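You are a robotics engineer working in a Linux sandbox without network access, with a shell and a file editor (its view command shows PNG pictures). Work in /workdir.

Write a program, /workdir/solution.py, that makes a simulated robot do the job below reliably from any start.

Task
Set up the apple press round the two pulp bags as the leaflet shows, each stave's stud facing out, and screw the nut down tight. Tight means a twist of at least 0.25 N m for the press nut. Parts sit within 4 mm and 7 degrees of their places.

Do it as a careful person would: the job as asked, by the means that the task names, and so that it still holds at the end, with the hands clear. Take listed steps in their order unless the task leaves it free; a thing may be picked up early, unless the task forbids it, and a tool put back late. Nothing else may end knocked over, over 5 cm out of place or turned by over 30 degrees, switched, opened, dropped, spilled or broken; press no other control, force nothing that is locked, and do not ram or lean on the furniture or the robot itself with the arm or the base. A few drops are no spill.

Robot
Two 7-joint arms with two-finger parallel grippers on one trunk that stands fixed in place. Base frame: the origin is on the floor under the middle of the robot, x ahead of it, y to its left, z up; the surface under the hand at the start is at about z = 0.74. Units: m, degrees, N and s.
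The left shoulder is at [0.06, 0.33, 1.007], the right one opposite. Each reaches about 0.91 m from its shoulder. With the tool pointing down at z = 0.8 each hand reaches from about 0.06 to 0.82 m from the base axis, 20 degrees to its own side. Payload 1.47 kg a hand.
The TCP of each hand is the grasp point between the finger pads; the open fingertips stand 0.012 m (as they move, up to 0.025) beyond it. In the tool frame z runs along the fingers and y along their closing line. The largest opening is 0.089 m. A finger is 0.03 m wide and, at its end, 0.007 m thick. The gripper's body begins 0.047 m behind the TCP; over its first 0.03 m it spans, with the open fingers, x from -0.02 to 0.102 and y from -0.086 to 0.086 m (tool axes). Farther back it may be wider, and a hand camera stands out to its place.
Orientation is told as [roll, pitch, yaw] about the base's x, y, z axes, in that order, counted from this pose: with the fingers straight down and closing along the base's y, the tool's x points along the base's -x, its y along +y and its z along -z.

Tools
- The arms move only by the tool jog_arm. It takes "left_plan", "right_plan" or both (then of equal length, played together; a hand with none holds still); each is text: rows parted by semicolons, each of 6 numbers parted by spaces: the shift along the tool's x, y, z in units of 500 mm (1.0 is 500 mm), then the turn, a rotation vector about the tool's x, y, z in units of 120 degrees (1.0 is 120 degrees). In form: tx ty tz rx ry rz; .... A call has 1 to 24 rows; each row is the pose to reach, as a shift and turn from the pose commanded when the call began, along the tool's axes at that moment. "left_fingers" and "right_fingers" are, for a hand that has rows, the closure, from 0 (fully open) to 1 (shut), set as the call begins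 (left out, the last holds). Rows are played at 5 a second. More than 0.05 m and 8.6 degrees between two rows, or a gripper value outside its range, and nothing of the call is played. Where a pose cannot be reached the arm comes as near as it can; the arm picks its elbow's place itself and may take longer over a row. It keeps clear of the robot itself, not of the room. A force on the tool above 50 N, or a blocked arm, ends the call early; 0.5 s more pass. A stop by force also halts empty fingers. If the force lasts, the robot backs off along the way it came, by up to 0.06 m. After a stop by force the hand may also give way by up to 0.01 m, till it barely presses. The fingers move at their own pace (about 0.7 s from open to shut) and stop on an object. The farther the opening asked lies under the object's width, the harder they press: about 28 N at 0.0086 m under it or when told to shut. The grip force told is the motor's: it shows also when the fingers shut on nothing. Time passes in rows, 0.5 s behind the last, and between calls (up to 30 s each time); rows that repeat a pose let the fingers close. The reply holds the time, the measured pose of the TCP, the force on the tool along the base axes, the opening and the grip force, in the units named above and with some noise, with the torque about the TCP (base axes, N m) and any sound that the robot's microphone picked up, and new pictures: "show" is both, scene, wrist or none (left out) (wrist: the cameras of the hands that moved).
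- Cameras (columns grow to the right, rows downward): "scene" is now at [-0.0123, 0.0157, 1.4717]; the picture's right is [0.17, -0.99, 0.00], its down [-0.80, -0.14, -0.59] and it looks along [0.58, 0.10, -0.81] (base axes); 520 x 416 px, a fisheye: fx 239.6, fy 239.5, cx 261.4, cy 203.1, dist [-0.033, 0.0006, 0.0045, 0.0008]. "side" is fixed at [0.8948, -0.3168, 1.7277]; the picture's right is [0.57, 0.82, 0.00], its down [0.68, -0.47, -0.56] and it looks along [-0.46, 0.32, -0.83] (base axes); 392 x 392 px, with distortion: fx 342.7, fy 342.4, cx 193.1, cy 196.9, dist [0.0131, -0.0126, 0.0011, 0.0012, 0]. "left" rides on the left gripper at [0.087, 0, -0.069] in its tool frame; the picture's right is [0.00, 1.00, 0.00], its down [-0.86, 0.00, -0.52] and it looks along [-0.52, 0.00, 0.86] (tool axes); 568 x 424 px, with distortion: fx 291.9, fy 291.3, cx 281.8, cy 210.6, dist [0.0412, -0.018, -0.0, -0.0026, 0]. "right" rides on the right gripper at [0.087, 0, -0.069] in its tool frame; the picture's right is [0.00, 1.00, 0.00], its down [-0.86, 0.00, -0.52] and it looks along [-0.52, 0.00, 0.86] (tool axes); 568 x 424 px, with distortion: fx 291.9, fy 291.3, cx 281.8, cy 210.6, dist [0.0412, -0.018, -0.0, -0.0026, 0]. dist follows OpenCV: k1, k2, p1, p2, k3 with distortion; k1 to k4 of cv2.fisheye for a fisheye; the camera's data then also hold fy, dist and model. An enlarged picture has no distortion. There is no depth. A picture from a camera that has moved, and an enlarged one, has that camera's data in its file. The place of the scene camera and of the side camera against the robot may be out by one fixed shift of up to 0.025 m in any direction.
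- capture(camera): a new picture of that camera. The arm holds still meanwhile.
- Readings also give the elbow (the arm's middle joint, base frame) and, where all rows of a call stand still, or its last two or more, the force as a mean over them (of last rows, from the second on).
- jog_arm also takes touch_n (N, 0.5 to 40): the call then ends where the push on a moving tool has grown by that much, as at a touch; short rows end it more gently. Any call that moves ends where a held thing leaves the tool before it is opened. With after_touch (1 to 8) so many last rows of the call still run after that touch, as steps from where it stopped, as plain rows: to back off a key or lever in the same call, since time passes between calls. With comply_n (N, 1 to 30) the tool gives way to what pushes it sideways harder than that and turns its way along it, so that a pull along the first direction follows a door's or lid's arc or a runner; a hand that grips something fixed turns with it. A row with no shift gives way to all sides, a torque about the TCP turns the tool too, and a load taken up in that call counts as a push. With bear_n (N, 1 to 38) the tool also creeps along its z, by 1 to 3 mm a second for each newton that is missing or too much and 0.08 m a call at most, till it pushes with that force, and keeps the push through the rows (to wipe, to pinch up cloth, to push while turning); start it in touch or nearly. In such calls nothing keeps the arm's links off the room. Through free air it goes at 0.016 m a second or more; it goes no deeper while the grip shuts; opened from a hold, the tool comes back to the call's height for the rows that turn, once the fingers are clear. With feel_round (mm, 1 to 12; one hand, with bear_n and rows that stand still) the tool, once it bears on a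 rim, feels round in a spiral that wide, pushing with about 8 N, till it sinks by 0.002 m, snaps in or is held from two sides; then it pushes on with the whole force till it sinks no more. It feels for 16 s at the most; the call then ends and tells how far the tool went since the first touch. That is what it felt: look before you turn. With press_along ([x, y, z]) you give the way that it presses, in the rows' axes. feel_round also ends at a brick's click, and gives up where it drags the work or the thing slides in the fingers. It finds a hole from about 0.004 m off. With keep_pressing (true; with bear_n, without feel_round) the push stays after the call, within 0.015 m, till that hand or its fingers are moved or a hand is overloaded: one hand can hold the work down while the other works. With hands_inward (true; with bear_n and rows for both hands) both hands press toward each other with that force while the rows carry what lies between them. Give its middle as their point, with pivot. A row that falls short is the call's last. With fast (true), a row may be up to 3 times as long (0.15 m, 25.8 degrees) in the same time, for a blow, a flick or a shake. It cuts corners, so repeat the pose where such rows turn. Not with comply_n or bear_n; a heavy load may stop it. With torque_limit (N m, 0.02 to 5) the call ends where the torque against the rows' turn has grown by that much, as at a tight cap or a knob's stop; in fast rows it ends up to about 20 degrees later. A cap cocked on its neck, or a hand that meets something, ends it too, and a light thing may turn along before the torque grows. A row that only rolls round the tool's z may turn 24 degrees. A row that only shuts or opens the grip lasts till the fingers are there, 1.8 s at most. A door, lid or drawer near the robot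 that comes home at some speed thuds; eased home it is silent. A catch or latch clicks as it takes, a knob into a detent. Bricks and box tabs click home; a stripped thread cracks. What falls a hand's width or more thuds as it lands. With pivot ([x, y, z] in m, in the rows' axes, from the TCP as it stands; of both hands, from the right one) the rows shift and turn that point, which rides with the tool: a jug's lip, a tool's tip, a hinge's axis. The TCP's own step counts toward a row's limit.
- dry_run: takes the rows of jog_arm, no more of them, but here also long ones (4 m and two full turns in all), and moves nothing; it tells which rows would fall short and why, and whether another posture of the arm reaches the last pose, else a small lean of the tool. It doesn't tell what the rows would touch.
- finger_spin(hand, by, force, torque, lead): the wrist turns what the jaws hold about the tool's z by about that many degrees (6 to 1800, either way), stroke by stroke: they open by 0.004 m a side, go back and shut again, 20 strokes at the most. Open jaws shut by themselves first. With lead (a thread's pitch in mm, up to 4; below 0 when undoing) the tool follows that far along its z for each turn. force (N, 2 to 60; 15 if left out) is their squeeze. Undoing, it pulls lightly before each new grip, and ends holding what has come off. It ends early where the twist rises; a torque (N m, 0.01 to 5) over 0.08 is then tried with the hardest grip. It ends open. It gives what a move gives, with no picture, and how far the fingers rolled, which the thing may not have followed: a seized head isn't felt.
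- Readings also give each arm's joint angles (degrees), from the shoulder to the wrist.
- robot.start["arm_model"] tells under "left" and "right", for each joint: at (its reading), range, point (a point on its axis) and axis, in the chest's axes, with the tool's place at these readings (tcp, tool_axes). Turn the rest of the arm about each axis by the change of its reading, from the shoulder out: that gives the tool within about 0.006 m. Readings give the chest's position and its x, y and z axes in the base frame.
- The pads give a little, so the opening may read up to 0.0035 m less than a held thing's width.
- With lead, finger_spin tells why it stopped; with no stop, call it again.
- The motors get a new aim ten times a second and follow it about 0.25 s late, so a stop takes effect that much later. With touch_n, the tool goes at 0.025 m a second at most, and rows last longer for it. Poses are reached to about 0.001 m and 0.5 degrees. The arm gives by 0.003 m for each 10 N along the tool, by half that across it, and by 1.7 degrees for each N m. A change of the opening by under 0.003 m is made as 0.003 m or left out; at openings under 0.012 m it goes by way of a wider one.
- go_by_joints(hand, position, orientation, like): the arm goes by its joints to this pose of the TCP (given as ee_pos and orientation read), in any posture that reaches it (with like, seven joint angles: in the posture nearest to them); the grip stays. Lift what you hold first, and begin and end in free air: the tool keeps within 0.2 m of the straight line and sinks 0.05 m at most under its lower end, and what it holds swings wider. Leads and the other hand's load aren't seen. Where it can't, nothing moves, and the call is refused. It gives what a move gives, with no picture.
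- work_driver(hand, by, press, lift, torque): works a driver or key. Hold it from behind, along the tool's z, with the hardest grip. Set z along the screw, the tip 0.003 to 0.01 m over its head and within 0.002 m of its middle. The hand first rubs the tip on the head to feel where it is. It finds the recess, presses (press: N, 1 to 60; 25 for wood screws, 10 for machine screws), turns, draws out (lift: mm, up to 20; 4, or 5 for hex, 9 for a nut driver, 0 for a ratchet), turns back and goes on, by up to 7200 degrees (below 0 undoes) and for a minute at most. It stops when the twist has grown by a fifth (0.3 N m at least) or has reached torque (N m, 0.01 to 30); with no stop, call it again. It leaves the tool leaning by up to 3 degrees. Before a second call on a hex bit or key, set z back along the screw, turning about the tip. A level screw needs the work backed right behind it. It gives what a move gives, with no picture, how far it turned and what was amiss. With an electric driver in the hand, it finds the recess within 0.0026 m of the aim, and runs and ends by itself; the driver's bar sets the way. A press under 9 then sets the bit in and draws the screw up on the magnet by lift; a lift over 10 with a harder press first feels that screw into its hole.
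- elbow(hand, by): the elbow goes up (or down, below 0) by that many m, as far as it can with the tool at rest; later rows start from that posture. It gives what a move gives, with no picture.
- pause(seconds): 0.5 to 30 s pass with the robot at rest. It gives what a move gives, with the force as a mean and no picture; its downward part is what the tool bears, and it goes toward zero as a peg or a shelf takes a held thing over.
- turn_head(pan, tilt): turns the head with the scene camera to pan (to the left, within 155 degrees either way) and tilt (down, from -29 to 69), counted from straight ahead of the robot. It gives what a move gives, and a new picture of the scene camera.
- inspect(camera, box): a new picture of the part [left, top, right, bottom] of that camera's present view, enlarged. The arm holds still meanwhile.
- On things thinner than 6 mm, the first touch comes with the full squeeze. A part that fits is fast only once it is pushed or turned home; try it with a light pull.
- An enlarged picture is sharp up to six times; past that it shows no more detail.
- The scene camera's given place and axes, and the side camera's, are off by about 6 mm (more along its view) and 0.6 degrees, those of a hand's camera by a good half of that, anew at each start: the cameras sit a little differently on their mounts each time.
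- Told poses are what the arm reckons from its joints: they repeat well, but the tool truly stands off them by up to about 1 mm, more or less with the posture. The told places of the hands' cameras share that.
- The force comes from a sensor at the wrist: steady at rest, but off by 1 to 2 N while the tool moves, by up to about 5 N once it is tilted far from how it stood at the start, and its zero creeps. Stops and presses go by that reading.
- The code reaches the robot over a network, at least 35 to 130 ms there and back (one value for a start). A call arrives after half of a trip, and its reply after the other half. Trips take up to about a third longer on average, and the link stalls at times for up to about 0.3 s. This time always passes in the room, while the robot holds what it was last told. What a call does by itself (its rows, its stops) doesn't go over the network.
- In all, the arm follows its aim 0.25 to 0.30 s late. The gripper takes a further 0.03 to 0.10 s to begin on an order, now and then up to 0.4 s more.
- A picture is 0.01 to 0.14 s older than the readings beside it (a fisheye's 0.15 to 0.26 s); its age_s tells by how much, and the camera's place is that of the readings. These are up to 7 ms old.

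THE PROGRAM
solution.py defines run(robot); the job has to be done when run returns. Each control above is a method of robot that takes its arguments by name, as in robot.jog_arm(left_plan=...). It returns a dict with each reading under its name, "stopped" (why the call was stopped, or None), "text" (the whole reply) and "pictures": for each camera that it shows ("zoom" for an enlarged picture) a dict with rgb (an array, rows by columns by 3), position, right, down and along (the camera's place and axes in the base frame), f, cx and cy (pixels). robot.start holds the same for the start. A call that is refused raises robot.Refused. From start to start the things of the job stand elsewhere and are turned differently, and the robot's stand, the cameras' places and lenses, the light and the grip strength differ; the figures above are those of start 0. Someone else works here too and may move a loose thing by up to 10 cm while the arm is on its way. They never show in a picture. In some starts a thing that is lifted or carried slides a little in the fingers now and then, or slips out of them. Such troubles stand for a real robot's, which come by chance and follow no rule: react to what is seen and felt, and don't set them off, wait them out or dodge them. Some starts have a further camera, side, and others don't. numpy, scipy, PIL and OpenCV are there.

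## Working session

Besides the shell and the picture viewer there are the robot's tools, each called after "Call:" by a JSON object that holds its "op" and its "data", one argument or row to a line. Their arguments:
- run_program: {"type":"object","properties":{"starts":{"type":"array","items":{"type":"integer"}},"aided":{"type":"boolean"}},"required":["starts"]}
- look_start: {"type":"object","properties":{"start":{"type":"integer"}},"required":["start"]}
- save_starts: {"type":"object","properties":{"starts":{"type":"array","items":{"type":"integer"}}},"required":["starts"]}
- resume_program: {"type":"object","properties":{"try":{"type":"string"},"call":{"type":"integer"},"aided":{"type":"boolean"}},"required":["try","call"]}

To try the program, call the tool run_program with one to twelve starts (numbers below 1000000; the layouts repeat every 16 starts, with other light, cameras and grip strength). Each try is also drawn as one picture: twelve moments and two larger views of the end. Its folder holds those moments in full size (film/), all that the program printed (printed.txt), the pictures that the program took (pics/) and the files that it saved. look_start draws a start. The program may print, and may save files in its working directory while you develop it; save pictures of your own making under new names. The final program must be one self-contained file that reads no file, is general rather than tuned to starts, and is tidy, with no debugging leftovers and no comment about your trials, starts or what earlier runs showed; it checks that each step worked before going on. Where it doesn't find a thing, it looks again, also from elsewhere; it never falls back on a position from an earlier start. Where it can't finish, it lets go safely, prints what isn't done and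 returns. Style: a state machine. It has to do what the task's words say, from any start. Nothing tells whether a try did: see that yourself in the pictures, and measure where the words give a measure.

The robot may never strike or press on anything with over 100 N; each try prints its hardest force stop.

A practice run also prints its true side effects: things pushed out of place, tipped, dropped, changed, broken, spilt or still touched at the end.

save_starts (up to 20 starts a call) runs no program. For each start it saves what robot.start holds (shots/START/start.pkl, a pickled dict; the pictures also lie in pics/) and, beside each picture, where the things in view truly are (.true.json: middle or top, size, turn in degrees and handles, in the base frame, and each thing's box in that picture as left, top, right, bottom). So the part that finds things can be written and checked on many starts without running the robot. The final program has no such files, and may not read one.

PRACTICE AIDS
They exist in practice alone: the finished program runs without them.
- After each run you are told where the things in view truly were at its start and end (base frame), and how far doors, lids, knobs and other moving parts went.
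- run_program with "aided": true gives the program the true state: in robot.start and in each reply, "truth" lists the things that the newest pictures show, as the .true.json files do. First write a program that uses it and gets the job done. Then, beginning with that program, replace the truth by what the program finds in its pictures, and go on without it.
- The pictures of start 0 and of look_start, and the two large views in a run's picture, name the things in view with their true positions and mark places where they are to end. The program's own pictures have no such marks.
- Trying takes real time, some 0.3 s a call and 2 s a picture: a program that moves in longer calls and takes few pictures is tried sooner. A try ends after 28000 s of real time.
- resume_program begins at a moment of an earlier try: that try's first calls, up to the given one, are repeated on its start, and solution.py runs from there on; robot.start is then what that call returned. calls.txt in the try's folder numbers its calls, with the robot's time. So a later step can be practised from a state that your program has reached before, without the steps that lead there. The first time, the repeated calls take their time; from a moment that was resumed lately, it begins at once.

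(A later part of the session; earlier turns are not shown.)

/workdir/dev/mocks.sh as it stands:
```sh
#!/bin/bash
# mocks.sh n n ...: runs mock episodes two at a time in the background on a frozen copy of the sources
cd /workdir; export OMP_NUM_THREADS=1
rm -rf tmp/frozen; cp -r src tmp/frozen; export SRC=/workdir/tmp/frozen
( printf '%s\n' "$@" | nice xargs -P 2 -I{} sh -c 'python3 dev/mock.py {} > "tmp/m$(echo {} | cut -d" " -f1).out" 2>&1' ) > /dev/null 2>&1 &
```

```bash
cd /workdir; cat src/g_arms.py
```

```text
# ---------------------------------------------------------------- the arms

DOWN = pose(np.diag([-1.0, 1.0, -1.0]))
DETOURS = sorted(itertools.product((0, -0.1, -0.2, 0.1), (0, -0.12, 0.12), (0.0, 0.06, 0.14, 0.24)), key=np.linalg.norm)
SIDEWAYS = level(circle(1, 8), 0)
# How a part may have moved in the fingers: slid, turned about the pads' middle, or been caught askew.
SLIDES = np.array([0, 5, 10]) * MM
TWISTS = [shift(0, 0, 15 * MM) @ turn(Y, a) @ shift(0, 0, -15 * MM)
          for a in (0, 4, -4, 8, -8, 13, -13, 20, -20, 29, -29)]
ASKEW = [shift(x * MM, 0, z * MM) @ turn(Z, a) for x in (0, -5, 5) for z in (0, -6, 6) for a in (0, 14, -14, 28, -28)]
FREE, CRUISE = 25 * MM, TABLE + 0.09
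EASY_REACH, FULL_REACH, SHOULDER_ROOM = 0.63, 0.645, 0.215
GIVE = np.array([0, 0, 0.3 * MM, np.radians(1.7), np.radians(1.7), 0])


def points_down(tool, within):
    return -tool[2, 2] > np.cos(np.radians(within))


class NoWay(Setback):
    """An arm can't go where it is wanted, though it has touched nothing."""


class Chain:
    """An arm's kinematics, worked out for many postures at once (radians)."""

    STIFFNESS = np.array([0.1, 0.1, 1, 0, 0.3, 0, 0.05])

    def __init__(self, start, side):
        model = start['arm_model'][side]
        chest = pose(np.transpose(start['chest axes']), start['chest position'])
        self.tool = chest @ pose(np.transpose(model['tool_axes']), model['tcp'])
        self.at, (self.low, self.high) = np.radians(model['at']), np.radians(model['range']).T
        self.points = np.vstack([place(chest, model['point']), self.tool[:3, 3]])
        self.shoulders = self.points[1] * [[1, 1, 1], [1, -1, 1]]
        self.axes = unit(np.array(model['axis']) @ chest[:3, :3].T)
        self.crosses = np.array([np.cross(np.eye(3), axis) for axis in self.axes])

    def forward(self, q):
        """The tool's poses, and a point on each joint's axis with that axis."""
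        angle = (q - self.at)[..., None, None]
        turns = np.eye(3) + np.sin(angle) * self.crosses + (1 - np.cos(angle)) * (self.crosses @ self.crosses)
        tools = np.tile(shift(self.points[0]), (len(q), 1, 1))
        points, axes = np.empty((2, len(q), 7, 3))
        R, p = tools[:, :3, :3], tools[:, :3, 3]
        for j in range(7):
            points[:, j], axes[:, j] = p, R @ self.axes[j]
            R = R @ turns[:, j]
            p = p + R @ (self.points[j + 1] - self.points[j])
        tools[:, :3, :3], tools[:, :3, 3] = R @ self.tool[:3, :3], p
        return tools, points, axes

    def crowding(self, q):
        """How far each joint is inside the margin at its range's ends, with its sign."""
        return np.maximum(0, q - self.high + 0.45) - np.maximum(0, self.low + 0.45 - q)

    def strain(self, q):
        return (self.STIFFNESS * q ** 2 + 20 * self.crowding(q) ** 2).sum(-1)

    def solve(self, goals, q, steps=30, easily=True):
        """Postures near q for the goals, and whether they reach them; easily means with the wrist well placed."""
        for step in range(steps):
            tools, points, axes = self.forward(q)
            spin = Rotation.from_matrix(goals[:, :3, :3] @ tools[:, :3, :3].transpose(0, 2, 1)).as_rotvec()
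            miss = np.hstack([goals[:, :3, 3] - tools[:, :3, 3], 0.3 * spin])
            rates = np.concatenate([np.cross(axes, tools[:, None, :3, 3] - points), 0.3 * axes], 2)
            late = step >= steps - 6
            ease = (0 if late else -0.3) * (self.STIFFNESS * q + 5 * self.crowding(q))
            square = rates.transpose(0, 2, 1) @ rates + (1e-5 if late else 1e-3) * np.eye(6)
            wanted = miss - np.einsum('nj,njk->nk', ease, rates)
            change = ease + (rates @ np.linalg.solve(square, wanted[..., None]))[..., 0]
            q = q + change / np.maximum(1, abs(change).max(1, keepdims=True) / 0.4)
            q = np.clip(q, self.low + 0.05, self.high - 0.05)
        span = np.linalg.norm(points[:, 5] - points[:, 1], axis=1)
        is_off = (np.linalg.norm(points[:, 6:] - self.shoulders, axis=2) > SHOULDER_ROOM).all(1)
        within = (span < EASY_REACH) & (points[:, 5, 2] > tools[:, 2, 3]) & is_off if easily else span < FULL_REACH
        return q, within & (np.linalg.norm(miss, axis=1) < MM)

    def postures(self, goals, near):
        """For each goal the best posture and its cost, which is infinite where it is out of reach."""
        goals = np.array(goals).reshape(-1, 4, 4)
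        wrist = goals[:, :3, 3] - 0.2 * goals[:, :3, 2] - self.points[0]
        seeds = np.tile([[0, 0, 0, 1.7, 0, 1.4, roll] for roll in (-2.0, 0, 2.0)] + [near], (len(goals), 1, 1))
        seeds[:, :3, 0] = self.axes[0, 2] * np.arctan2(wrist[:, 1:2], wrist[:, :1])
        q, reached = self.solve(np.repeat(goals, 4, 0), seeds.reshape(-1, 7))
        cost = np.where(reached, self.strain(q) + 0.15 * abs(q - near).max(1), np.inf).reshape(-1, 4)
        return q.reshape(-1, 4, 7)[np.arange(len(goals)), cost.argmin(1)], cost.min(1)

    def bones(self, q):
        """Points along the middle of the arm from the shoulder to the wrist."""
        points = self.forward(q)[1][:, [1, 3, 4, 6]]
        share = np.arange(0, 1, 0.2)[:, None, None, None]
        return np.concatenate(points[:, :-1] * (1 - share) + points[:, 1:] * share, axis=1)


def line(start, goal, step=0.04, angle=7.5):
    """Poses in even steps on the straight way to the goal."""
    x = untwist(inverse(start) @ goal)
    count = int(max(np.linalg.norm(x[:3]) / step, np.degrees(np.linalg.norm(x[3:])) / angle)) + 1
    return [start @ twist(x * k / count) for k in range(1, count + 1)]


def paced(poses, step=0.045, angle=8.0):
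    """Rows along a path that start and end gently."""
    lengths = [max(d / step, a / angle) for d, a in map(apart, poses, poses[1:])]
    marks = np.concatenate([[0], np.cumsum(lengths)])
    rows, done, pace = [], 0.0, 0.0
    while done < marks[-1] - 1e-9:
        pace = min(1.0, pace + 0.4, max(0.08, 0.6 * (marks[-1] - done)))
        done = min(done + pace, marks[-1])
        k = min(np.searchsorted(marks, done) - 1, len(lengths) - 1)
        rows.append(poses[k] @ twist(untwist(inverse(poses[k]) @ poses[k + 1]) * (done - marks[k]) / lengths[k]))
    return rows + [poses[-1]]


def finely(poses, step=0.006):
    return [poses[0], *joined(*[line(a, b, step, 3) for a, b in zip(poses, poses[1:])])]


class Mover:
    """A gripper at some opening with what it carries, and the things that both have to keep off."""

    def __init__(self, opening, things, load=()):
        self.things, self.moving = things, [(gripper(whole_mm(opening)), np.eye(4)), *load]

    def room(self, tool, within, floor=TABLE):
        """The least room all round at a pose of the tool, up to `within`."""
        for solids, hold in self.moving:
            T = tool @ hold
            within = gap(solids, T, self.things, min(within, place(T, solids.corners)[:, 2].min() - floor))
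        return within

    def is_free(self, tool):
        """Whether a pose is in free air, where the arm may move fast and by its joints."""
        return self.room(tool, FREE, CRUISE) >= FREE

    def is_clear(self, path, margin, growth=0.2, floor=TABLE):
        """Whether a path keeps the margin, or gains on the room at its ends where that is less."""
        ends = [(T[:3, 3], self.room(T, margin, floor)) for T in (path[0], path[-1])]
        for k in sorted(range(len(path)), key=lambda k: (k % 4 != 1, k)):
            need = min(margin, *(room - MM + growth * np.linalg.norm(path[k][:3, 3] - at) for at, room in ends))
            if self.room(path[k], margin, floor) < need:
                return False
        return True

    def ways_out(self, T):
        """Ways from a pose into free air, the plainest first: straight up, or first some other way."""
        if self.is_free(T):
            yield [T]
        aslant = [unit(Z + aside * way) for aside in (0.35, 1, 8) for way in SIDEWAYS]
        for growth, ways in ((0.15, [Z, -T[:3, 2]]), (0, [Z, -T[:3, 2]]), (0.15, aslant), (0, aslant)):
            for way in ways:
                if not self.is_clear([*finely([T, shift(way * 0.024) @ T], 0.004), T], 0.003, growth):
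                    continue
                for distance in (0,) if way is Z else (0.03, 0.05, 0.08):
                    bend = shift(way * distance) @ T
                    out = next(filter(self.is_free, (raised(bend, h) for h in np.arange(0, 0.23, 0.015))), None)
                    if out is not None and self.is_clear(finely([T, bend, out]), 0.003, growth):
                        yield [T, out] if way is Z else [T, bend, out]
                        break


class Arm:
    """One arm with its gripper and camera. It plans its ways round what the bench knows of."""

    def __init__(self, robot, side, bench):
        self.robot, self.side, self.bench = robot, side, bench
        self.sign = 1 if side == 'left' else -1
        self.other = self.held = self.hold = self.width = None
        self.failed = []
        self.read(robot.start)
        self.chain, self.camera = Chain(robot.start, side), Camera(robot.start['pictures'][side], self.tool)
        self.home = self.camera.aimed((0.36, self.sign * 0.52, 1.17), (0.40, self.sign * 0.48, TABLE), 180)
        self.aside = shift(0, self.sign * 0.15, 0) @ self.home

    def read(self, reply):
        def reading(name):
            return np.array(reply[f'{self.side}_{name}'], float)
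        axes = Rotation.from_euler('xyz', reading('orientation'), degrees=True).as_matrix()
        self.tool = pose(axes, reading('ee_pos')) @ DOWN
        self.joints = np.radians(reading('joint angles'))
        self.opening, self.wrench = float(reading('opening')), np.append(reading('contact_force'), reading('moment'))
        if self.held:
            self.held.pose = self.tool @ self.hold

    def take(self, part, width):
        self.held, self.hold, self.width = part, inverse(self.tool) @ part.pose, width

    def grips(self, width):
        return width - 4.5 * MM < self.opening < width + 3.5 * MM

    def call(self, control, **arguments):
        try:
            reply = getattr(self.robot, control)(**arguments)
        except self.robot.Refused as refusal:
            raise NoWay(f'{control} was refused: {refusal}') from refusal
        self.read(reply)
        self.other.read(reply)
        for arm in (self, self.other):
            if arm.held and arm.opening < 4 * MM:
                lost, arm.held = arm.held, None
                self.bench.drop(lost)
                raise Setback(f'the {lost.kind.name} left the {arm.side} hand')
        return reply

    def play(self, rows, opening=None, **options):
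        """Plays poses as rows; tells why they were stopped, if they were."""
        if opening is not None:
            options[f'{self.side}_fingers'] = float(np.clip(1 - opening / FULL_OPENING, 0, 1))
        base = self.tool
        for first in range(0, len(rows), 24):
            steps = [untwist(inverse(base) @ row) / np.repeat([0.5, np.radians(120)], 3)
                     for row in rows[first:first + 24]]
            options[f'{self.side}_plan'] = ';'.join(' '.join(f'{v:.6f}' for v in step) for step in steps)
            stopped = self.call('jog_arm', **options)['stopped']
            if stopped:
                return stopped
            base = rows[first + len(steps) - 1]
        return None

    def check_free(self, stopped):
        if stopped:
            raise Setback(f'the {self.side} arm was stopped ({stopped})')

    def move(self, *goals, speed=0.2, **options):
        """Moves on straight lines through the goals, in free air."""
        speed = min(speed, self.held.kind.speed) if self.held else speed
        self.check_free(self.play(paced([self.tool, *goals], speed / 5), **options))
        if apart(self.tool, goals[-1])[0] > 6 * MM:
            raise NoWay(f'the {self.side} arm fell short')

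    def feel(self, goal, force, step=5 * MM, via=()):
        """Moves slowly towards the goal; tells whether it touched something on the way."""
        legs = itertools.pairwise([self.tool, *via, goal])
        return bool(self.play(joined(*[line(a, b, step, 2) for a, b in legs]), touch_n=force))

    def fingers(self, opening):
        self.play([self.tool], opening)

    def picture(self, target=None, radius=None):
        """A picture of everything in sight, or an enlarged one of a ball round the target."""
        if target is None:
            taken = self.robot.capture(camera=self.side)['pictures'][self.side]
        else:
            window = self.camera.window(self.tool, target, radius)
            taken = self.robot.inspect(camera=self.side, box=window)['pictures']['zoom']
        return View(taken, self.camera, self.tool, self.opening)

    @property
    def body(self):
        return gripper(whole_mm(self.opening)), self.tool

    def mover(self, opening=None):
        things = self.bench.bodies(self.held) + [self.other.body]
        load = [(self.held.shape, self.hold)] if self.held else []
        return Mover(self.opening if opening is None else opening, things, load)

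    def link_room(self, postures, other_posture):
        """The links' room to spare from the things on the bench and, if its posture is given, the other arm."""
        bones = self.chain.bones(postures).reshape(-1, 3)
        rooms = [solids.nearest(place(inverse(T), bones), 0.08) - 0.08
                 for solids, T in self.bench.bodies(self.held, self.other.held)]
        if other_posture is not None:
            tools = self.chain.forward(postures)[0]
            hands = np.vstack([tools[:, :3, 3] - 0.08 * tools[:, :3, 2], bones])
            other_bones = self.other.chain.bones(other_posture[None])[0]
            rooms.append(np.linalg.norm(hands[:, None] - other_bones, axis=2).min() - 0.15)
        return min([bones[:, 2].min() - CRUISE, *rooms])

    def links_are_free(self, posture, other_posture=None):
        return self.link_room(posture[None], other_posture) >= 0

    def trace(self, poses, posture, easily=False):
        """The posture in which the arm ends if it follows the poses from the given one; None if it can't."""
        for T in poses:
            (posture,), (reached,) = self.chain.solve(T[None], posture[None], 6, easily)
            if not reached:
                return None
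        return posture

    def way_out(self, mover, T, posture, easily=True):
        """The first of a mover's ways out that the arm can follow, with its last posture."""
        for way in itertools.islice(mover.ways_out(T), 24):
            if (last := self.trace(way[1:], posture, easily)) is not None:
                return way, last
        return None

    def can_swing(self, mover, first, last):
        """Whether the even way between two postures is clear, and within the bounds that go_by_joints keeps."""
        postures = np.linspace(first, last, int(abs(last - first).max() / 0.05) + 2)
        path, points, _ = self.chain.forward(postures)
        ends, wrist = path[[0, -1], :3, 3], points[:, 5, 2]
        off_line = np.linalg.norm(path[:, :3, 3] - np.linspace(*ends, len(path)), axis=1).max()
        if off_line > 0.19 or path[:, 2, 3].min() < ends[:, 2].min() - 0.045:
            return False
        if wrist.min() < min(ends[:, 2].min(), wrist[0]) - 0.015:
            return False
        least = min(0, *(self.link_room(end[None], self.other.joints) for end in (first, last))) - 3 * MM
        return (self.link_room(postures, self.other.joints) > max(least, -0.04)
                and mover.is_clear(path, FREE - 2 * MM, 0, CRUISE))

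    def route(self, goal, posture):
        """Legs to the goal: a pose each, with a posture where the arm is to go by its joints."""
        mover = self.mover()
        if mover.room(goal, MM) < MM or self.link_room(posture[None], self.other.joints) < -0.02:
            return None
        if abs(posture - self.joints).max() < 0.3 and apart(self.tool, goal)[0] < 0.1:
            if mover.is_clear(finely([self.tool, goal]), 0.012):
                return [(goal, None)]
        leave, arrive = (self.way_out(mover, *end, easily=False) for end in ((self.tool, self.joints), (goal, posture)))
        if not leave or not arrive:
            return None
        vias = self.vias(mover, leave[1], arrive[1])
        if vias is None:
            return None
        way_out, way_in = ([(T, None) for T in way] for way in (leave[0][1:], arrive[0][-2::-1]))
        return [*way_out, *vias, (arrive[0][-1], arrive[1]), *way_in]

    def vias(self, mover, first, last):
        """Up to two poses, with their postures, by way of which the arm can swing between two postures."""
        if self.can_swing(mover, first, last):
            return []
        halfway = np.linspace(first, last, 9)[[4, 2, 6, 0, 8]]
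        vias = np.array([shift(by) @ T for by in DETOURS for T in self.chain.forward(halfway)[0]])
        postures, reached = self.chain.solve(vias, np.tile(halfway, (len(DETOURS), 1)), 10)
        starts, ends = [], []
        for via in zip(vias[reached], postures[reached]):
            if mover.room(via[0], 0.04, CRUISE) >= 0.04 and self.links_are_free(via[1], self.other.joints):
                from_first, to_last = self.can_swing(mover, first, via[1]), self.can_swing(mover, via[1], last)
                if from_first and to_last:
                    return [via]
                starts += [via] if from_first else []
                ends += [via] if to_last else []
        for one, two in itertools.product(starts[::len(starts) // 6 + 1], ends[::len(ends) // 6 + 1]):
            if self.can_swing(mover, one[1], two[1]):
                return [one, two]
        return None

    def swing(self, goal, posture):
        """Goes evenly by the joints to a posture.

        It takes the same way by rows where the robot refuses that, and with a load that has to go slowly.
        """
        if not self.held or self.held.kind.speed == np.inf:
            angles = Rotation.from_matrix((goal @ DOWN)[:3, :3]).as_euler('xyz', degrees=True)
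            with contextlib.suppress(NoWay):
                reply = self.call('go_by_joints', hand=self.side, position=goal[:3, 3].tolist(),
                                  orientation=angles.tolist(), like=np.degrees(posture).tolist())
                return self.check_free(reply['stopped'])
        return self.move(*self.chain.forward(np.linspace(self.joints, posture, 30)[1:-1])[0], goal)

    def is_at(self, goal):
        distance, angle = apart(self.tool, goal)
        return distance < 2 * MM and angle < 1

    def follow(self, legs):
        for goal, posture in legs:
            if posture is not None:
                self.swing(goal, posture)
            elif not self.is_at(goal):
                self.move(goal, speed=0.12)

    def travel(self, goals, costs=0.0, postures=None):
        """Goes to the easiest of the goals that it can get to, and returns its index."""
        if postures is None:
            postures, strains = self.chain.postures(goals, self.joints)
            costs = costs + strains
        costs = costs + np.zeros(len(goals))
        for k in np.argsort(costs)[:min(10, np.isfinite(costs).sum())]:
            with contextlib.suppress(NoWay):
                if postures[k] is not None and (legs := self.route(goals[k], postures[k])):
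                    self.follow(legs)
                    return k
        raise NoWay(f'the {self.side} arm has no clear way')

    def leave(self):
        """Gets out into free air; by feel, upwards and towards the shoulder, where the known things leave no way."""
        with contextlib.suppress(NoWay):
            if found := self.way_out(self.mover(), self.tool, self.joints, easily=False):
                self.follow([(T, None) for T in found[0]])
                return
        inwards = unit(self.chain.points[1] - self.tool[:3, 3])
        if self.feel(raised(self.tool, 0.05), 12) or self.feel(shift(0.05 * (inwards + Z)) @ self.tool, 12):
            raise Setback(f'the {self.side} hand is caught')

    def lift_inwards(self, distance):
        """Lifts the load aslant and away from the robot where there is room, to carry it well over the bench."""
        mover, bend = self.mover(), raised(self.tool, 0.015)
        for share, aside in itertools.product((1, 0.6), (0, 35, -35)):
            way = [bend, shift(share * distance * turn(Z, aside)[:3, 0] + 0.045 * Z) @ bend]
            if (mover.is_clear([*finely([self.tool, *way]), self.tool], 0.012, 0.15)
                    and self.trace(way, self.joints, easily=True) is not None):
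                self.move(*way, speed=0.12)
                return

    def ease_in(self, way, opening):
        """Follows a way, by feel where the room gets scarce; tells how far short of its end it stopped."""
        mover, path = self.mover(opening), finely([self.tool, *way], 0.005)
        near = next((k for k, T in enumerate(path) if mover.room(T, 0.012) < 0.012), len(path) - 1)
        if near > 6:
            self.move(*path[1:near], opening=opening)
        elif abs(self.opening - opening) > 3 * MM:
            self.fingers(opening)
        self.play(path[near * (near > 6):], touch_n=6)
        return apart(self.tool, way[-1])[0]

    def nudge(self, goal):
        """Makes a small move, and gives the force and the moment at rest."""
        self.play([goal] * 4)
        return self.wrench

    def settle(self, seat, weight):
        """Lowers the load in small steps on to the very middle of its seat, and lets it turn till that bears it."""
        unloaded = self.nudge(self.tool) + weight * np.append(Z, np.cross(seat[:3, 3] - self.tool[:3, 3], Z))
        height, touched = 8 * MM, False
        if self.feel(raised(seat, height + MM) @ inverse(self.hold), 3, 3 * MM):
            return False
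        goal = raised(seat, height) @ inverse(self.hold)
        for step in range(36):
            load, off = self.nudge(goal) - unloaded, (self.held.pose - seat)[:3, 3]
            touched = touched or load[2] > -0.8 * weight
            if off[2] < -3 * MM:
                break
            if abs(load[2]) < 0.3 * weight and np.linalg.norm(load[3:5]) < 0.025 * weight:
                return True
            if touched:
                goal = self.tool @ twist(((GIVE * load).reshape(2, 3) @ self.tool[:3, :3]).ravel())
            else:
                height -= MM * (height > 3.5 * MM or np.linalg.norm(off[:2]) < 0.5 * MM or step > 14)
                goal = raised(seat, height) @ inverse(self.hold)
        return False

    def push_upright(self, stave, side):
        """Pushes a seated stave's top with the flank of the shut fingers, from outside (side 1) or inside (-1)."""
        tips = stave.pose @ shift(side * 19.5 * MM, 0, STAVE_HALF - 7 * MM)
        ends = [backed(tips @ T @ DOWN, fingertip(0)) for T in turns(180)]
        starts = [shift(side * 12 * MM * stave.pose[:3, 0]) @ T for T in ends]
        self.leave()
        self.fingers(0)
        mover = Mover(0, self.bench.bodies(stave))
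        blocked = [0 if mover.is_clear(finely(way), MM) and mover.room(way[0], MM) > 0 else np.inf
                   for way in zip(starts, ends)]
        k = self.travel([raised(T, 0.035) for T in starts], np.array(blocked))
        if not self.feel(starts[k], 4):
            self.feel(ends[k], 4, 2 * MM)
        self.move(raised(self.tool, 0.035), speed=0.08)

    def grip(self, part, width):
        """Shuts the fingers on a part, which leaves the other hand if that has it."""
        opening = self.opening
        self.fingers(0)
        if not self.grips(width):
            self.fingers(opening)
            raise Setback(f'the {self.side} hand missed the {part.kind.name}')
        self.other.held = None
        self.take(part, width)

    def release(self, opening):
        self.held = None
        self.fingers(opening)

    def measure_load(self, *views):
        """Fits how the held part sits in the fingers, in which it may have slid or turned."""
        part, closing = self.held, abs(self.hold[1, :3])
        allowed = spread(*4 - 3.2 * closing, *1.5 + 7 * closing)
        blockers = self.bench.bodies(part) + [self.body] * (views[-1].camera is not self.camera)

        def fitted(guesses, allowed):
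            return [Fit(part.shape, T, views, allowed, blockers=blockers, play=0.15) for T in guesses]
        fit, = fitted([part.pose], allowed)
        if fit.quality < part.kind.sure + 0.2:
            ways = [-Z] if points_down(self.tool, 25) else [-Z, self.tool[:3, 2]]
            slid = [shift(by * way) @ self.tool @ T @ self.hold for way in ways for by in SLIDES for T in TWISTS]
            fit = favouring(fit, fitted(slid, allowed), 0.08)
        if fit.quality < part.kind.sure + (0.2 if part.kind is STAVES and closing[1] > 0.8 else 0.05):
            fit = favouring(fit, fitted([fit.pose @ change for change in ASKEW], spread(4, 4, 4, 8, 8, 8)), 0.1)
        if fit.quality < part.kind.sure - 0.1:
            raise Setback(f'the {part.kind.name} cannot be made out in the {self.side} hand')
        part.pose = fit.pose
        self.take(part, self.width)
        return fit

    @property
    def is_home(self):
        return min(apart(self.tool, T)[0] for T in (self.home, self.aside)) < 0.11

    def make_way(self, tool):
        """Goes home, or farther aside if the other hand is to work well over on this arm's side."""
        if self.sign * tool[1, 3] > 0.2:
            with contextlib.suppress(NoWay):
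                self.travel([self.aside])
        self.go_home()

    def go_home(self):
        if not self.is_home:
            self.travel([self.home, raised(self.home, 0.08), shift(0.1, 0, 0) @ self.home], np.arange(3))

    def ready_to_look(self):
        self.other.go_home()
        if self.opening < FULL_OPENING - 3 * MM:
            self.leave()
            if self.mover(FULL_OPENING).room(self.tool, 5 * MM) < 5 * MM:
                self.go_home()
            self.fingers(FULL_OPENING)

    def aim(self, eye, target, yaw):
        """Brings the camera to a point, turned by about yaw; tells whether it could get there."""
        asides = np.array([0, 30, -30, 60, -60, 120, -120, 180])
        try:
            self.travel([self.camera.aimed(eye, target, yaw + aside) for aside in asides], abs(asides) / 20)
        except NoWay:
            return False
        return True

    def look(self, target, sights, distance, costs=0.0):
        """Turns the camera to a target along any of the lines of sight, which point away from it."""
        eyes = [target + distance * unit(sight) for sight in sights]
        goals = [self.camera.aimed(eye, target, yaw) for eye in eyes for yaw in range(0, 360, 30)]
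        mover = self.mover()
        blocked = [0 if mover.is_free(goal) else np.inf for goal in goals]
        return self.travel(goals, np.repeat(costs + np.zeros(len(sights)), 12) + blocked) // 12
```

```bash
cd /workdir; sh dev/mocks.sh 21 28; sleep 10; while pgrep -f dev/mock.py >/dev/null; do sleep 5; done; tail -n 3 tmp/m21.out tmp/m28.out
```

```text
==> tmp/m21.out <==
The press is set up and the nut is tight.
MOCK 21 t 902 cpu 190 hits 0 bad [] states {'survey': 0, 'drag': 0, 'set_down': 0, 'hand_over': 11, 'recover': 0}

==> tmp/m28.out <==
LINE_UP: the left arm has no clear way
The press is set up and the nut is tight.
MOCK 28 t 1075 cpu 338 hits 0 bad [] states {'survey': 3, 'drag': 0, 'set_down': 3, 'hand_over': 16, 'recover': 17}
```

```bash
cd /workdir; cat src/h_plans.py src/z_run.py; cat dev/build.py
```

```text
# ---------------------------------------------------------------- planning

# Each plan names the arm and the part, and the pose and posture in which the tool is to act.
Pick = collections.namedtuple('Pick', 'arm part tool posture way opening grasp')
Drag = collections.namedtuple('Drag', 'arm part tool posture way opening by')
Placing = collections.namedtuple('Placing', 'arm part tool posture opening seat place')
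HandOver = collections.namedtuple('HandOver', 'arm part tool posture grasp taker_posture')

PASSING_SLACK, STAND_OFF = 7 * MM, 0.06
STROKE = [turn(Z, a) for a in range(0, 181, 20)]


def cheapest(options, work_out, enough=4):
    """The best cost and plan from options that each begin with what they cost at the least.

    `work_out` takes the rest of an option and gives what it adds to that cost with the plan, or None.
    """
    best = np.inf, None
    for cost, *option in sorted(options, key=lambda option: option[0]):
        if cost >= best[0] or not enough:
            break
        if found := work_out(*option):
            best, enough = min(best, (cost + found[0], found[1]), key=lambda pair: pair[0]), enough - 1
    return best


@contextlib.contextmanager
def supposing(part, T):
    """Takes a part to be elsewhere for a while."""
    before, part.pose = part.pose, T
    try:
        yield
    finally:
        part.pose = before


def finger_room(part, grasp, things):
    """The tool's pose and the opening with the most room for a grasp, and the cost of what they lack."""
    def room(short, slack):
        tool = backed(part.pose @ grasp.pose, short)
        if place(tool, fingers(whole_mm(grasp.width)).corners)[:, 2].min() < TABLE + 0.8 * MM:
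            return 0
        return min(Mover(grasp.width + 2 * by, things).room(tool, 4 * MM, 0) for by in (slack, 0))

    def work_out(short, slack):
        if (found := room(short, slack)) >= MM:
            return 0.25 * (4 - found / MM), (backed(part.pose @ grasp.pose, short), grasp.width + 2 * slack)
        return None
    slacks = part.kind.slack
    if room(grasp.short, slacks[-1]) < MM:
        return np.inf, None
    return cheapest([((0.08 * short + 0.2 * (slacks[0] - slack)) / MM, short, slack)
                     for short in np.unique(np.linspace(0, grasp.short, 4)) for slack in slacks], work_out)


def can_pass(tool, width, grasp):
    """Whether a hand can come to a grasp while the other holds the part at `tool`, and that one can then leave."""
    hands = [(raised(tool, 2), width + 2 * PASSING_SLACK), (raised(grasp.pose, 2), grasp.width + 2 * PASSING_SLACK)]
    return all(Mover(opening, [(gripper(whole_mm(other_opening)), U)]).room(backed(T, by), 0.007) >= 0.007
               for by in np.linspace(0, STAND_OFF, 4) for (T, opening), (U, other_opening) in (hands, hands[::-1]))


class Planner:
    """Finds ways to take, pass and put down parts. Each method gives a cost and a plan, or infinity and None."""

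    def __init__(self, bench, arms):
        self.bench, self.arms = bench, arms

    def reaches(self, arm, tools):
        """For each pose of the tool a posture and its cost, which is higher at and near where the arm has failed."""
        postures, costs = arm.chain.postures(tools, arm.joints)
        for T in arm.failed:
            differences = abs(np.reshape(tools, (-1, 4, 4)) - T)
            distances, angles = differences[:, :3, 3].max(1), differences[:, :3, :3].max((1, 2))
            costs += 0.4 * (distances < 0.07) + 1.2 * ((distances < 0.012) & (angles < 0.2))
        return zip(postures, costs)

    def approach(self, arm, part, grasp, posture):
        """Works out a pick by one grasp: the way in for the open hand, and a way out with the part."""
        things = self.bench.bodies(part)
        cost, found = finger_room(part, grasp, things)
        if not found or not arm.links_are_free(posture):
            return None
        tool, opening = found
        if part.seat is not None and arm.trace([tool @ turned for turned in STROKE], posture) is None:
            return None
        way_in = arm.way_out(Mover(opening, things + [part.body]), tool, posture)
        load = [] if part.seat is not None else [(part.shape, inverse(tool) @ part.pose)]
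        way_out = way_in and arm.way_out(Mover(grasp.width, things, load), tool, posture)
        if not way_out:
            return None
        cost += 0.2 * (len(way_in[0]) > 2) + 0.8 * (len(way_out[0]) > 2)
        return cost, Pick(arm, part, tool, way_in[1], way_in[0][::-1], opening, grasp)

    def pick(self, parts, seats):
        """Taking one of the parts for one of the seats, or with no seats to lay it aside."""
        @functools.cache
        def seating_cost(arm, grasp):
            only = parts[0] if len(parts) == 1 else None
            return self.seating(arm, parts[0].kind, inverse(grasp.pose), grasp.width, seats, only)[0]

        def onward_cost(arm, part, grasp):
            if grasp in part.kind.setting and seating_cost(arm, grasp) < np.inf:
                return seating_cost(arm, grasp)
            if part.kind in PASSED:
                for taking in part.kind.setting:
                    if can_pass(grasp.pose, grasp.width, taking) and seating_cost(arm.other, taking) < np.inf:
                        return 1.2
                if any(can_pass(grasp.pose, grasp.width, taking) for taking in PASSED[part.kind]):
                    return 3
            return 8

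        def work_out(arm, part, grasp, posture):
            found = self.approach(arm, part, grasp, posture)
            return found and (found[0] + (onward_cost(arm, part, grasp) if seats else 0), found[1])
        ways = [(part, grasp) for part in parts for grasp in part.kind.grasps
                if points_down(part.pose @ grasp.pose, 60)]
        tools, options = [part.pose @ grasp.pose for part, grasp in ways], []
        for arm in self.arms if ways else ():
            for (part, grasp), tool, (posture, cost) in zip(ways, tools, self.reaches(arm, tools)):
                cost += grasp.cost + 1 + tool[2, 2] - 8 * (part.middle[2] - TABLE) - 0.3 * arm.other.is_home
                options.append((cost, arm, part, grasp, posture))
        return cheapest(options, work_out, 8)

    def seating(self, arm, kind, hold, width, seats, part):
        """Putting a part that an arm holds so into one of the seats."""
        things = self.bench.bodies(part)

        def work_out(seat, T, tool, posture):
            slacks = [(min(Mover(width + 2 * by, things).room(tool, 3 * MM) for by in (slack, 0)), slack)
                      for slack in (5 * MM, 4 * MM, 3 * MM)]
            room, slack = max(slacks, key=lambda pair: pair[0] + 0.4 * pair[1])
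            path = [tool @ turned for turned in (STROKE if kind is NUTS else STROKE[:1])]
            if room < MM or not arm.links_are_free(posture) or arm.trace(path, posture) is None:
                return None
            over = tool @ hold @ shift(kind.entry) @ inverse(hold)
            way_in = arm.way_out(Mover(width, things, [(kind.shape, hold)]), over, posture)
            opened = Mover(width + 2 * slack, things + [(kind.shape, tool @ hold)])
            if not way_in or not arm.way_out(opened, tool, posture):
                return None
            return 0.3 * (3 - room / MM), Placing(arm, part, tool, posture, width + 2 * slack, seat, T)
        strays = [stray.body for stray in self.bench.strays() if stray is not part]
        press, tilt = self.bench.press.pose, 15 if kind in (WASHERS, NUTS) else 45
        places = [(seat, T, raised(press @ T @ inverse(hold), kind.drop))
                  for seat in seats for T in kind.seats[seat] if gap(kind.shape, press @ T, strays, MM) > 0]
        places = [(seat, T, tool) for seat, T, tool in places if points_down(tool, tilt)]
        found = self.reaches(arm, [tool for _, _, tool in places]) if places else ()
        return cheapest([(cost + 0.25 * seats.index(seat), seat, T, tool, posture)
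                         for (seat, T, tool), (posture, cost) in zip(places, found)], work_out, 3)

    def meeting_spots(self, arm, part):
        """Poses in the air beside the press for a part that has its top turned towards an arm."""
        middle, centred = self.bench.press.pose[:3, 3], shift(-part.shape.middle * (part.kind is BAGS))
        return [shift(middle + [-0.1, y, 0.21]) @ turn(Z, arm.sign * towards) @ turn(Y, lean) @ roll @ centred
                for y in (0.19, -0.19) for towards in (60, 90, 120) for lean in (0, 25, 50, 75) for roll in turns(30)]

    def hand_over(self, giver, seats):
        """Passing a part so that the other hand has it by its top end or, failing that, by its bottom end."""
        part, taker, held_at = giver.held, giver.other, inverse(giver.hold)
        kind, things = part.kind, self.bench.bodies(part)
        tops = [(grasp.cost + self.seating(taker, kind, inverse(grasp.pose), grasp.width, seats, part)[0], grasp)
                for grasp in kind.setting if can_pass(held_at, giver.width, grasp)]
        takings = sorted([pair for pair in tops if pair[0] < np.inf], key=lambda pair: pair[0])[:6]
        end = np.eye(4) if takings else turn(X, 180)
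        if not takings:
            takings = [(grasp.cost, grasp) for grasp in PASSED[kind] if can_pass(held_at, giver.width, grasp)][:8]
        if not takings:
            return np.inf, None
        spots = [T @ end for T in self.meeting_spots(taker, part)] + [part.pose]
        gives = [(cost - 0.6 * giver.is_at(T @ held_at), T, posture)
                 for T, (posture, cost) in zip(spots, self.reaches(giver, [T @ held_at for T in spots]))]
        pairs = list(itertools.product(sorted(gives, key=lambda give: give[0])[:90], takings))
        takes = self.reaches(taker, [T @ grasp.pose for (_, T, _), (_, grasp) in pairs])

        def work_out(T, posture, grasp, taker_posture):
            for arm, tool, joints in ((giver, T @ held_at, posture), (taker, T @ grasp.pose, taker_posture)):
                if not all(Mover(0.05, things, [(part.shape, inverse(tool) @ T)]).is_free(backed(tool, by))
                           for by in (0, STAND_OFF)) or arm.trace([backed(tool, STAND_OFF)], joints) is None:
                    return None
            if giver.links_are_free(posture, taker_posture) and taker.links_are_free(taker_posture, posture):
                return 0, HandOver(giver, part, T @ held_at, posture, grasp, taker_posture)
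            return None
        options = [(give + taking + take, T, posture, grasp, taker_posture)
                   for ((give, T, posture), (taking, grasp)), (taker_posture, take) in zip(pairs, takes)]
        return cheapest(options, work_out)

    def free_spots(self, part):
        """The roomiest spots on the bench among the things, each some way from the others."""
        spots = np.mgrid[-0.3:0.3:0.02, -0.6:0.6:0.02].reshape(2, -1).T + self.bench.press.pose[:2, 3]
        spots = spots[self.bench.spans(spots)]
        rooms = np.min([solids.distance(place(inverse(T), level(spots, TABLE + height)))
                        for solids, T in self.bench.bodies(part) for height in (0.005, 0.04)], 0)
        chosen = []
        for spot in spots[np.argsort(-rooms)]:
            if len(chosen) < 16 and all(np.linalg.norm(spot - other) > 0.05 for other in chosen):
                chosen.append(spot)
        return chosen

    def clearing(self, arm, seats):
        """Putting what an arm holds on a free spot from where it can go on to one of the seats.

        What can't be laid flat is put down as it hangs in the fingers.
        """
        part = arm.held
        things = self.bench.bodies(part)

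        def work_out(T, tool, posture):
            opening = arm.width + 2 * part.kind.slack[0]
            room = Mover(opening, things, [(part.shape, arm.hold)]).room(tool, 0.03, 0)
            if room < 0.006 or Mover(opening, ()).room(tool, 0, TABLE - 0.01) < 0 or not arm.links_are_free(posture):
                return None
            with supposing(part, T):
                onward = min(self.pick([part], seats)[0], 12) if seats else 0
            return 60 * (0.03 - room) + onward, Placing(arm, part, tool, posture, opening, None, T)

        def best(stances):
            places = [on_table(*spot, yaw) @ Rest(part.shape, 1, 1, stance).pose
                      for spot in self.free_spots(part) for stance in stances for yaw in range(0, 360, 30)]
            places = [T for T in places if points_down(T @ inverse(arm.hold), 55)]
            tools = [T @ inverse(arm.hold) for T in places]
            found = self.reaches(arm, tools) if tools else ()
            return cheapest([(cost + 1 + tool[2, 2], T, tool, posture)
                             for T, tool, (posture, cost) in zip(places, tools, found)], work_out, 8)
        flat = best(part.kind.stances)
        return flat if flat[1] else best([pose((DOWN @ arm.hold)[:3, :3])])

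    def drag(self, parts, seats):
        """Drawing one of the parts, with shut fingers on its top, to where it can be taken."""
        def work_out(arm, part, tool, posture):
            things = self.bench.bodies(part)
            way_in = Mover(0, things).room(tool, 4 * MM, 0) >= 4 * MM and arm.way_out(Mover(0, things), tool, posture)
            if not way_in or not arm.links_are_free(posture):
                return None
            mover = Mover(0, things, [(part.shape, inverse(tool) @ part.pose)])

            def leads_on(by):
                if mover.is_clear([*finely([tool, shift(by) @ tool]), tool], 3 * MM, 0, 0):
                    with supposing(part, shift(by) @ part.pose):
                        cost = self.pick([part], seats)[0]
                    return cost < np.inf and (cost, Drag(arm, part, tool, way_in[1], way_in[0][::-1], 0, by))
                return None
            ways = [way * length for way in level(circle(1, 16, heading(tool)), 0) for length in (0.02, 0.035, 0.05)]
            best = cheapest([(10 * np.linalg.norm(by) - 40 * mover.room(shift(by) @ tool, 0.025, 0), by)
                             for by in ways if self.bench.spans((part.middle + by)[:2]) or by[:2] @ (
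                                 self.bench.press.pose[:2, 3] - part.middle[:2]) > 0], leads_on, 2)
            return best[1] and best
        low = [part for part in parts if np.ptp(place(part.pose, part.shape.corners)[:, 2]) < 0.045]
        tops = [(part, grasp, next(T for T in (raised(part.pose @ grasp.pose, h) for h in np.arange(0, 0.2, 0.002))
                                   if Mover(0, [part.body]).room(T, MM, 0) >= MM))
                for part in low for grasp in part.kind.grasps if points_down(part.pose @ grasp.pose, 18)]
        tools = [tool for _, _, tool in tops]
        options = [(cost + grasp.cost, arm, part, tool, posture) for arm in (self.arms if tops else ())
                   for (part, grasp, tool), (posture, cost) in zip(tops, self.reaches(arm, tools))]
        return cheapest(options, work_out, 2)


def run(robot):
    Job(robot).run()
"""build.py [final] [exp.py] [resume=RUN:CALL[:state]]: joins src parts into solution.py"""
import sys,glob,pickle,base64
parts=sorted(glob.glob('/workdir/src/[a-y]_*.py'))
parts+=['/workdir/src/z_run.py'] if 'final' in sys.argv else ['/workdir/dev/dev_run.py']+[a for a in sys.argv[1:] if a.endswith('.py')]
s=''.join(open(f).read() for f in parts)
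for a in sys.argv[1:]:
    if a.startswith('resume='):
        run,n,*name=a[7:].split(':')
        snaps=pickle.load(open(glob.glob(f'/workdir/runs/{run}*/trace.pkl')[0],'rb'))['snaps']
        snap=[x for x in snaps if x[0]==int(n)]
        snap=([x for x in snap if name and x[1]==name[0]] or snap)[0]
        snap=(snap[0],name[0] if name else snap[1],snap[2]); print('resume at',snap[:2])
        s=s.replace('RESUME = None','RESUME = %r'%base64.b85encode(pickle.dumps(snap)))
compile(s,'solution.py','exec')
open('/workdir/solution.py','w').write(s); print(len(s.splitlines()),'lines')
```

```bash
cd /workdir; cat tmp/m28.out | head -30; ls tmp/mock/28; grep -n -B12 -A6 "no clear way" tmp/mock/28/log.txt | head -90; cat dev/snap.py
```

```text
HAND_OVER: the left arm has no clear way
LINE_UP: the right arm has no clear way
LINE_UP: the left arm has no clear way
HAND_OVER: the stave cannot be made out in the left hand
LINE_UP: the right arm has no clear way
LINE_UP: the right arm has no clear way
LINE_UP: the right arm has no clear way
LINE_UP: the right arm has no clear way
LINE_UP: the right arm has no clear way
LINE_UP: the left arm has no clear way
LINE_UP: the left arm has no clear way
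LINE_UP: the left arm has no clear way
LINE_UP: the left arm has no clear way
LINE_UP: the left arm has no clear way
LINE_UP: the left arm has no clear way
LINE_UP: the left arm has no clear way
LINE_UP: the left arm has no clear way
The press is set up and the nut is tight.
MOCK 28 t 1075 cpu 338 hits 0 bad [] states {'survey': 3, 'drag': 0, 'set_down': 3, 'hand_over': 16, 'recover': 17}
log.txt
trace.pkl
47-   feel True [-2.8  0.  -7.  -0.   0.  -0. ] [0. 0. 0. 0. 0. 0.]
48-[91 t=131 cpu=92] VERIFY 
49-   seated stave True q 0.809 c 0.0 n 119.0 [ 0.1 -0.  -0.   0.3  0.  -0.2]
50-[92 t=131 cpu=92] CHOOSE 
51-[92 t=131 cpu=95] LOOK Pick r stave at [ 558 -139  768] tip [18  0 -4] z [-0.38 -0.   -0.92] opening 0.039 way 2
52-   stud True flip 0 [1.31 0.13  nan  nan]
53-   refit stave True q 0.879 c 0.877 n 87.0 [-0.1 -0.  -0.2 -0.  -0.  -0. ]
54-[95 t=135 cpu=95] PICK 
55-   ease [-0.  0.  0. -0.  0.  0.] [0. 0. 0.]
56-   grip 30.5 [0. 0. 0.] [0. 0. 0.]
57-[99 t=143 cpu=95] CARRY 
58-[99 t=143 cpu=99] HAND_OVER HandOver r stave at [ 558 -139  888] tip [ 567 -138  901] z [-0.38 -0.   -0.92]
59:   SETBACK the left arm has no clear way
60-[99 t=143 cpu=99] RECOVER 
61-[100 t=143 cpu=99] CARRY 
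62-[100 t=143 cpu=102] HAND_OVER HandOver r stave at [ 558 -139  888] tip [ 403 -191  954] z [-0.91 -0.15 -0.38]
63-   load stave  q 0.793 c 0.0 n 91.0 [ 0.2 -0.  -0.  -0.2 -0.1  0.2]
64-   stud True flip 0 [1.31  nan 0.   0.  ]
65-   ease [-0. -0.  0.  0. -0. -0.] [0. 0. 0.]
--
83-[126 t=184 cpu=108] CARRY 
84-[126 t=184 cpu=115] HAND_OVER HandOver l stave at [494 246 876] tip [403 189 954] z [-0.91  0.15 -0.38]
85-   load stave  q 0.824 c 0.0 n 91.0 [ 0.  -0.2  0.1 -0.1  0.1 -1.9]
86-   stud True flip 180 [1.3  0.   0.06  nan]
87-[130 t=190 cpu=116] CARRY 
88-[130 t=190 cpu=124] HAND_OVER HandOver l stave at [383 190 949] tip [400 183 959] z [-0.91  0.17 -0.37]
89-   load stave  q 0.839 c 0.0 n 93.0 [ 0.1 -0.  -0.3 -0.   0.1  0.3]
90-   stud True flip 0 [1.31 0.09  nan 0.06]
91-   ease [-0.  0. -0. -0.  0.  0.] [0. 0. 0.]
92-   grip 10.5 [0. 0. 0.] [0. 0. 0.]
93-[140 t=207 cpu=124] CARRY 
94-[140 t=207 cpu=125] LINE_UP Placing r stave at [383 190 949] tip [490  61 893] z [-0.36 -0.   -0.93] opening 0.02 seat 2
95:   SETBACK the right arm has no clear way
96-[141 t=210 cpu=125] RECOVER 
97-[142 t=210 cpu=125] CARRY 
98-[142 t=210 cpu=125] LINE_UP Placing r stave at [383 190 949] tip [453  52 893] z [-0.29 -0.21 -0.93] opening 0.02 seat 3
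99-   load stave  q 0.862 c 0.0 n 83.0 [ 0.   0.  -0.  -0.2 -0.   0. ]
100-   press press base  q 0.691 c 0.0 n 208.0 [ 0.1 -0.   0.  -0.   0.  -0. ]
101-[145 t=214 cpu=126] INSPECT 
--
116-   refit stave True q 0.887 c 0.996 n 92.0 [-0.1 -0.1 -0.1 -0.   0.   0. ]
117-[165 t=244 cpu=130] PICK 
118-   ease [-0.  0. -0. -0.  0. -0.] [0. 0. 0.]
119-   grip 30.0 [0. 0. 0.] [0. 0. 0.]
120-[169 t=251 cpu=130] CARRY 
121-[169 t=251 cpu=133] HAND_OVER HandOver r stave at [ 467 -468  867] tip [ 395 -207  954] z [-0.45  0.78 -0.42]
122-   load stave  q 0.81 c 0.0 n 92.0 [ 1.  -0.3  1.  -0.   0.2  1. ]
123-   stud True flip 0 [1.31 0.01  nan 0.06]
124-   ease [ 0.  0. -0. -0.  0.  0.] [0. 0. 0.]
125-   grip 10.5 [0. 0. 0.] [0. 0. 0.]
126-[178 t=265 cpu=134] CARRY 
127-[178 t=265 cpu=134] LINE_UP Placing l stave at [ 384 -188  949] tip [490  61 893] z [-0.36 -0.   -0.93] opening 0.02 seat 2
128:   SETBACK the left arm has no clear way
129-[179 t=267 cpu=134] RECOVER 
130-[180 t=268 cpu=134] CARRY 
131-[180 t=268 cpu=135] LINE_UP Placing l stave at [ 384 -188  949] tip [428  23 893] z [-0.11 -0.34 -0.93] opening 0.02 seat 4
132-   load stave  q 0.864 c 0.0 n 85.0 [-0.  -0.1  0.3 -0.1  0.1 -0. ]
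133-   press press base  q 0.662 c 0.0 n 209.0 [ 0.  -0.  -0.   0.  -0.  -0.1]
134-[183 t=272 cpu=135] INSPECT 
--
166-   refit stave True q 0.883 c 0.996 n 101.0 [ 0.1 -0.   0.1 -0.  -0.  -0. ]
167-[226 t=340 cpu=148] PICK 
168-   ease [-0. -0.  0.  0. -0.  0.] [0. 0. 0.]
169-   grip 30.5 [0. 0. 0.] [0. 0. 0.]
170-[230 t=347 cpu=148] CARRY 
171-[230 t=347 cpu=155] HAND_OVER HandOver l stave at [499 363 867] tip [ 376 -175  954] z [ 0.45 -0.78 -0.42]
172-   load stave  q 0.794 c 0.0 n 91.0 [ 0.3 -0.1 -0.2  0.3  0.1 -0.3]
173-   stud True flip 0 [1.31 0.    nan 0.06]
174-   ease [-0.  0.  0. -0.  0. -0.] [0. 0. 0.]
175-   grip 10.0 [0. 0. 0.] [0. 0. 0.]
176-[238 t=361 cpu=156] CARRY 
177-[238 t=361 cpu=157] LINE_UP Placing r stave at [ 387 -194  949] tip [480  61 893] z [ 0.36  0.   -0.93] opening 0.02 seat 2
178:   SETBACK the right arm has no clear way
179-[240 t=364 cpu=157] RECOVER 
180-[241 t=365 cpu=157] CARRY 
181-[241 t=365 cpu=157] LINE_UP Placing r stave at [ 387 -194  949] tip [480  61 893] z [ 0.36  0.   -0.93] opening 0.02 seat 2
182:   SETBACK the right arm has no clear way
183-[241 t=365 cpu=157] RECOVER 
184-[242 t=365 cpu=157] CARRY 
185-[242 t=365 cpu=157] LINE_UP Placing r stave at [ 387 -194  949] tip [480  61 893] z [ 0.36  0.   -0.93] opening 0.02 seat 2
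186:   SETBACK the right arm has no clear way
187-[242 t=365 cpu=157] RECOVER 
188-[243 t=366 cpu=157] CARRY 
189-[243 t=366 cpu=157] LINE_UP Placing r stave at [ 387 -194  949] tip [480  61 893] z [ 0.36  0.   -0.93] opening 0.02 seat 2
190:   SETBACK the right arm has no clear way
191-[243 t=366 cpu=157] RECOVER 
192-[244 t=366 cpu=157] CARRY 
193-[244 t=366 cpu=157] LINE_UP Placing r stave at [ 387 -194  949] tip [480  61 893] z [ 0.36  0.   -0.93] opening 0.02 seat 2
194:   SETBACK the right arm has no clear way
195-[244 t=366 cpu=157] RECOVER 
"""helpers to look into a snapshot: job=snap('tmp/mock/16',66,'seat')"""
import sys,os; sys.path.insert(0,'/workdir/dev')
exec(compile(open('/workdir/dev/lib.py').read(),'/workdir/dev/lib.py','exec'))
exec(compile(open('/workdir/dev/dev_run.py').read(),'/workdir/dev/dev_run.py','exec'))
def note(*a): print(*[round(float(x),3) if isinstance(x,(float,np.floating)) else x for x in a])
def folder(d): return d if os.path.isdir(d) else glob.glob(f'/workdir/runs/{d}*')[0]
def trace(d): return pickle.load(open(folder(d)+'/trace.pkl','rb'))
def snap(d,n,name=None):
    sn=[x for x in trace(d)['snaps'] if x[0]==n and name in (None,x[1])][0]
    return thaw(sn[2],None)
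from tools import pic_files
@functools.cache
def _tr(d): return trace(d)
def readings(d,n):
    R=_tr(d)['replies']
    while 'left_opening' not in R[n][2]: n-=1
    return R[n][2]
def view(d,n,job):
    kw=_tr(d)['replies'][n][1]; r=readings(d,n); arm=job.arms[kw['camera']=='right']
    return View(load(pic_files(folder(d))[n]),arm.camera,tool_of(r,arm.side),r[arm.side+'_opening'])
def over(v,items,k=2,r=1.,blockers=()):
    im=cv2.resize(v.rgb,None,fx=k,fy=k,interpolation=cv2.INTER_CUBIC)
    for i,(sh,T) in enumerate(items): draw(im,v,sh,T,[(0,255,255),(0,255,0),(255,0,255)][i%3],k,blockers,r)
    return im
```

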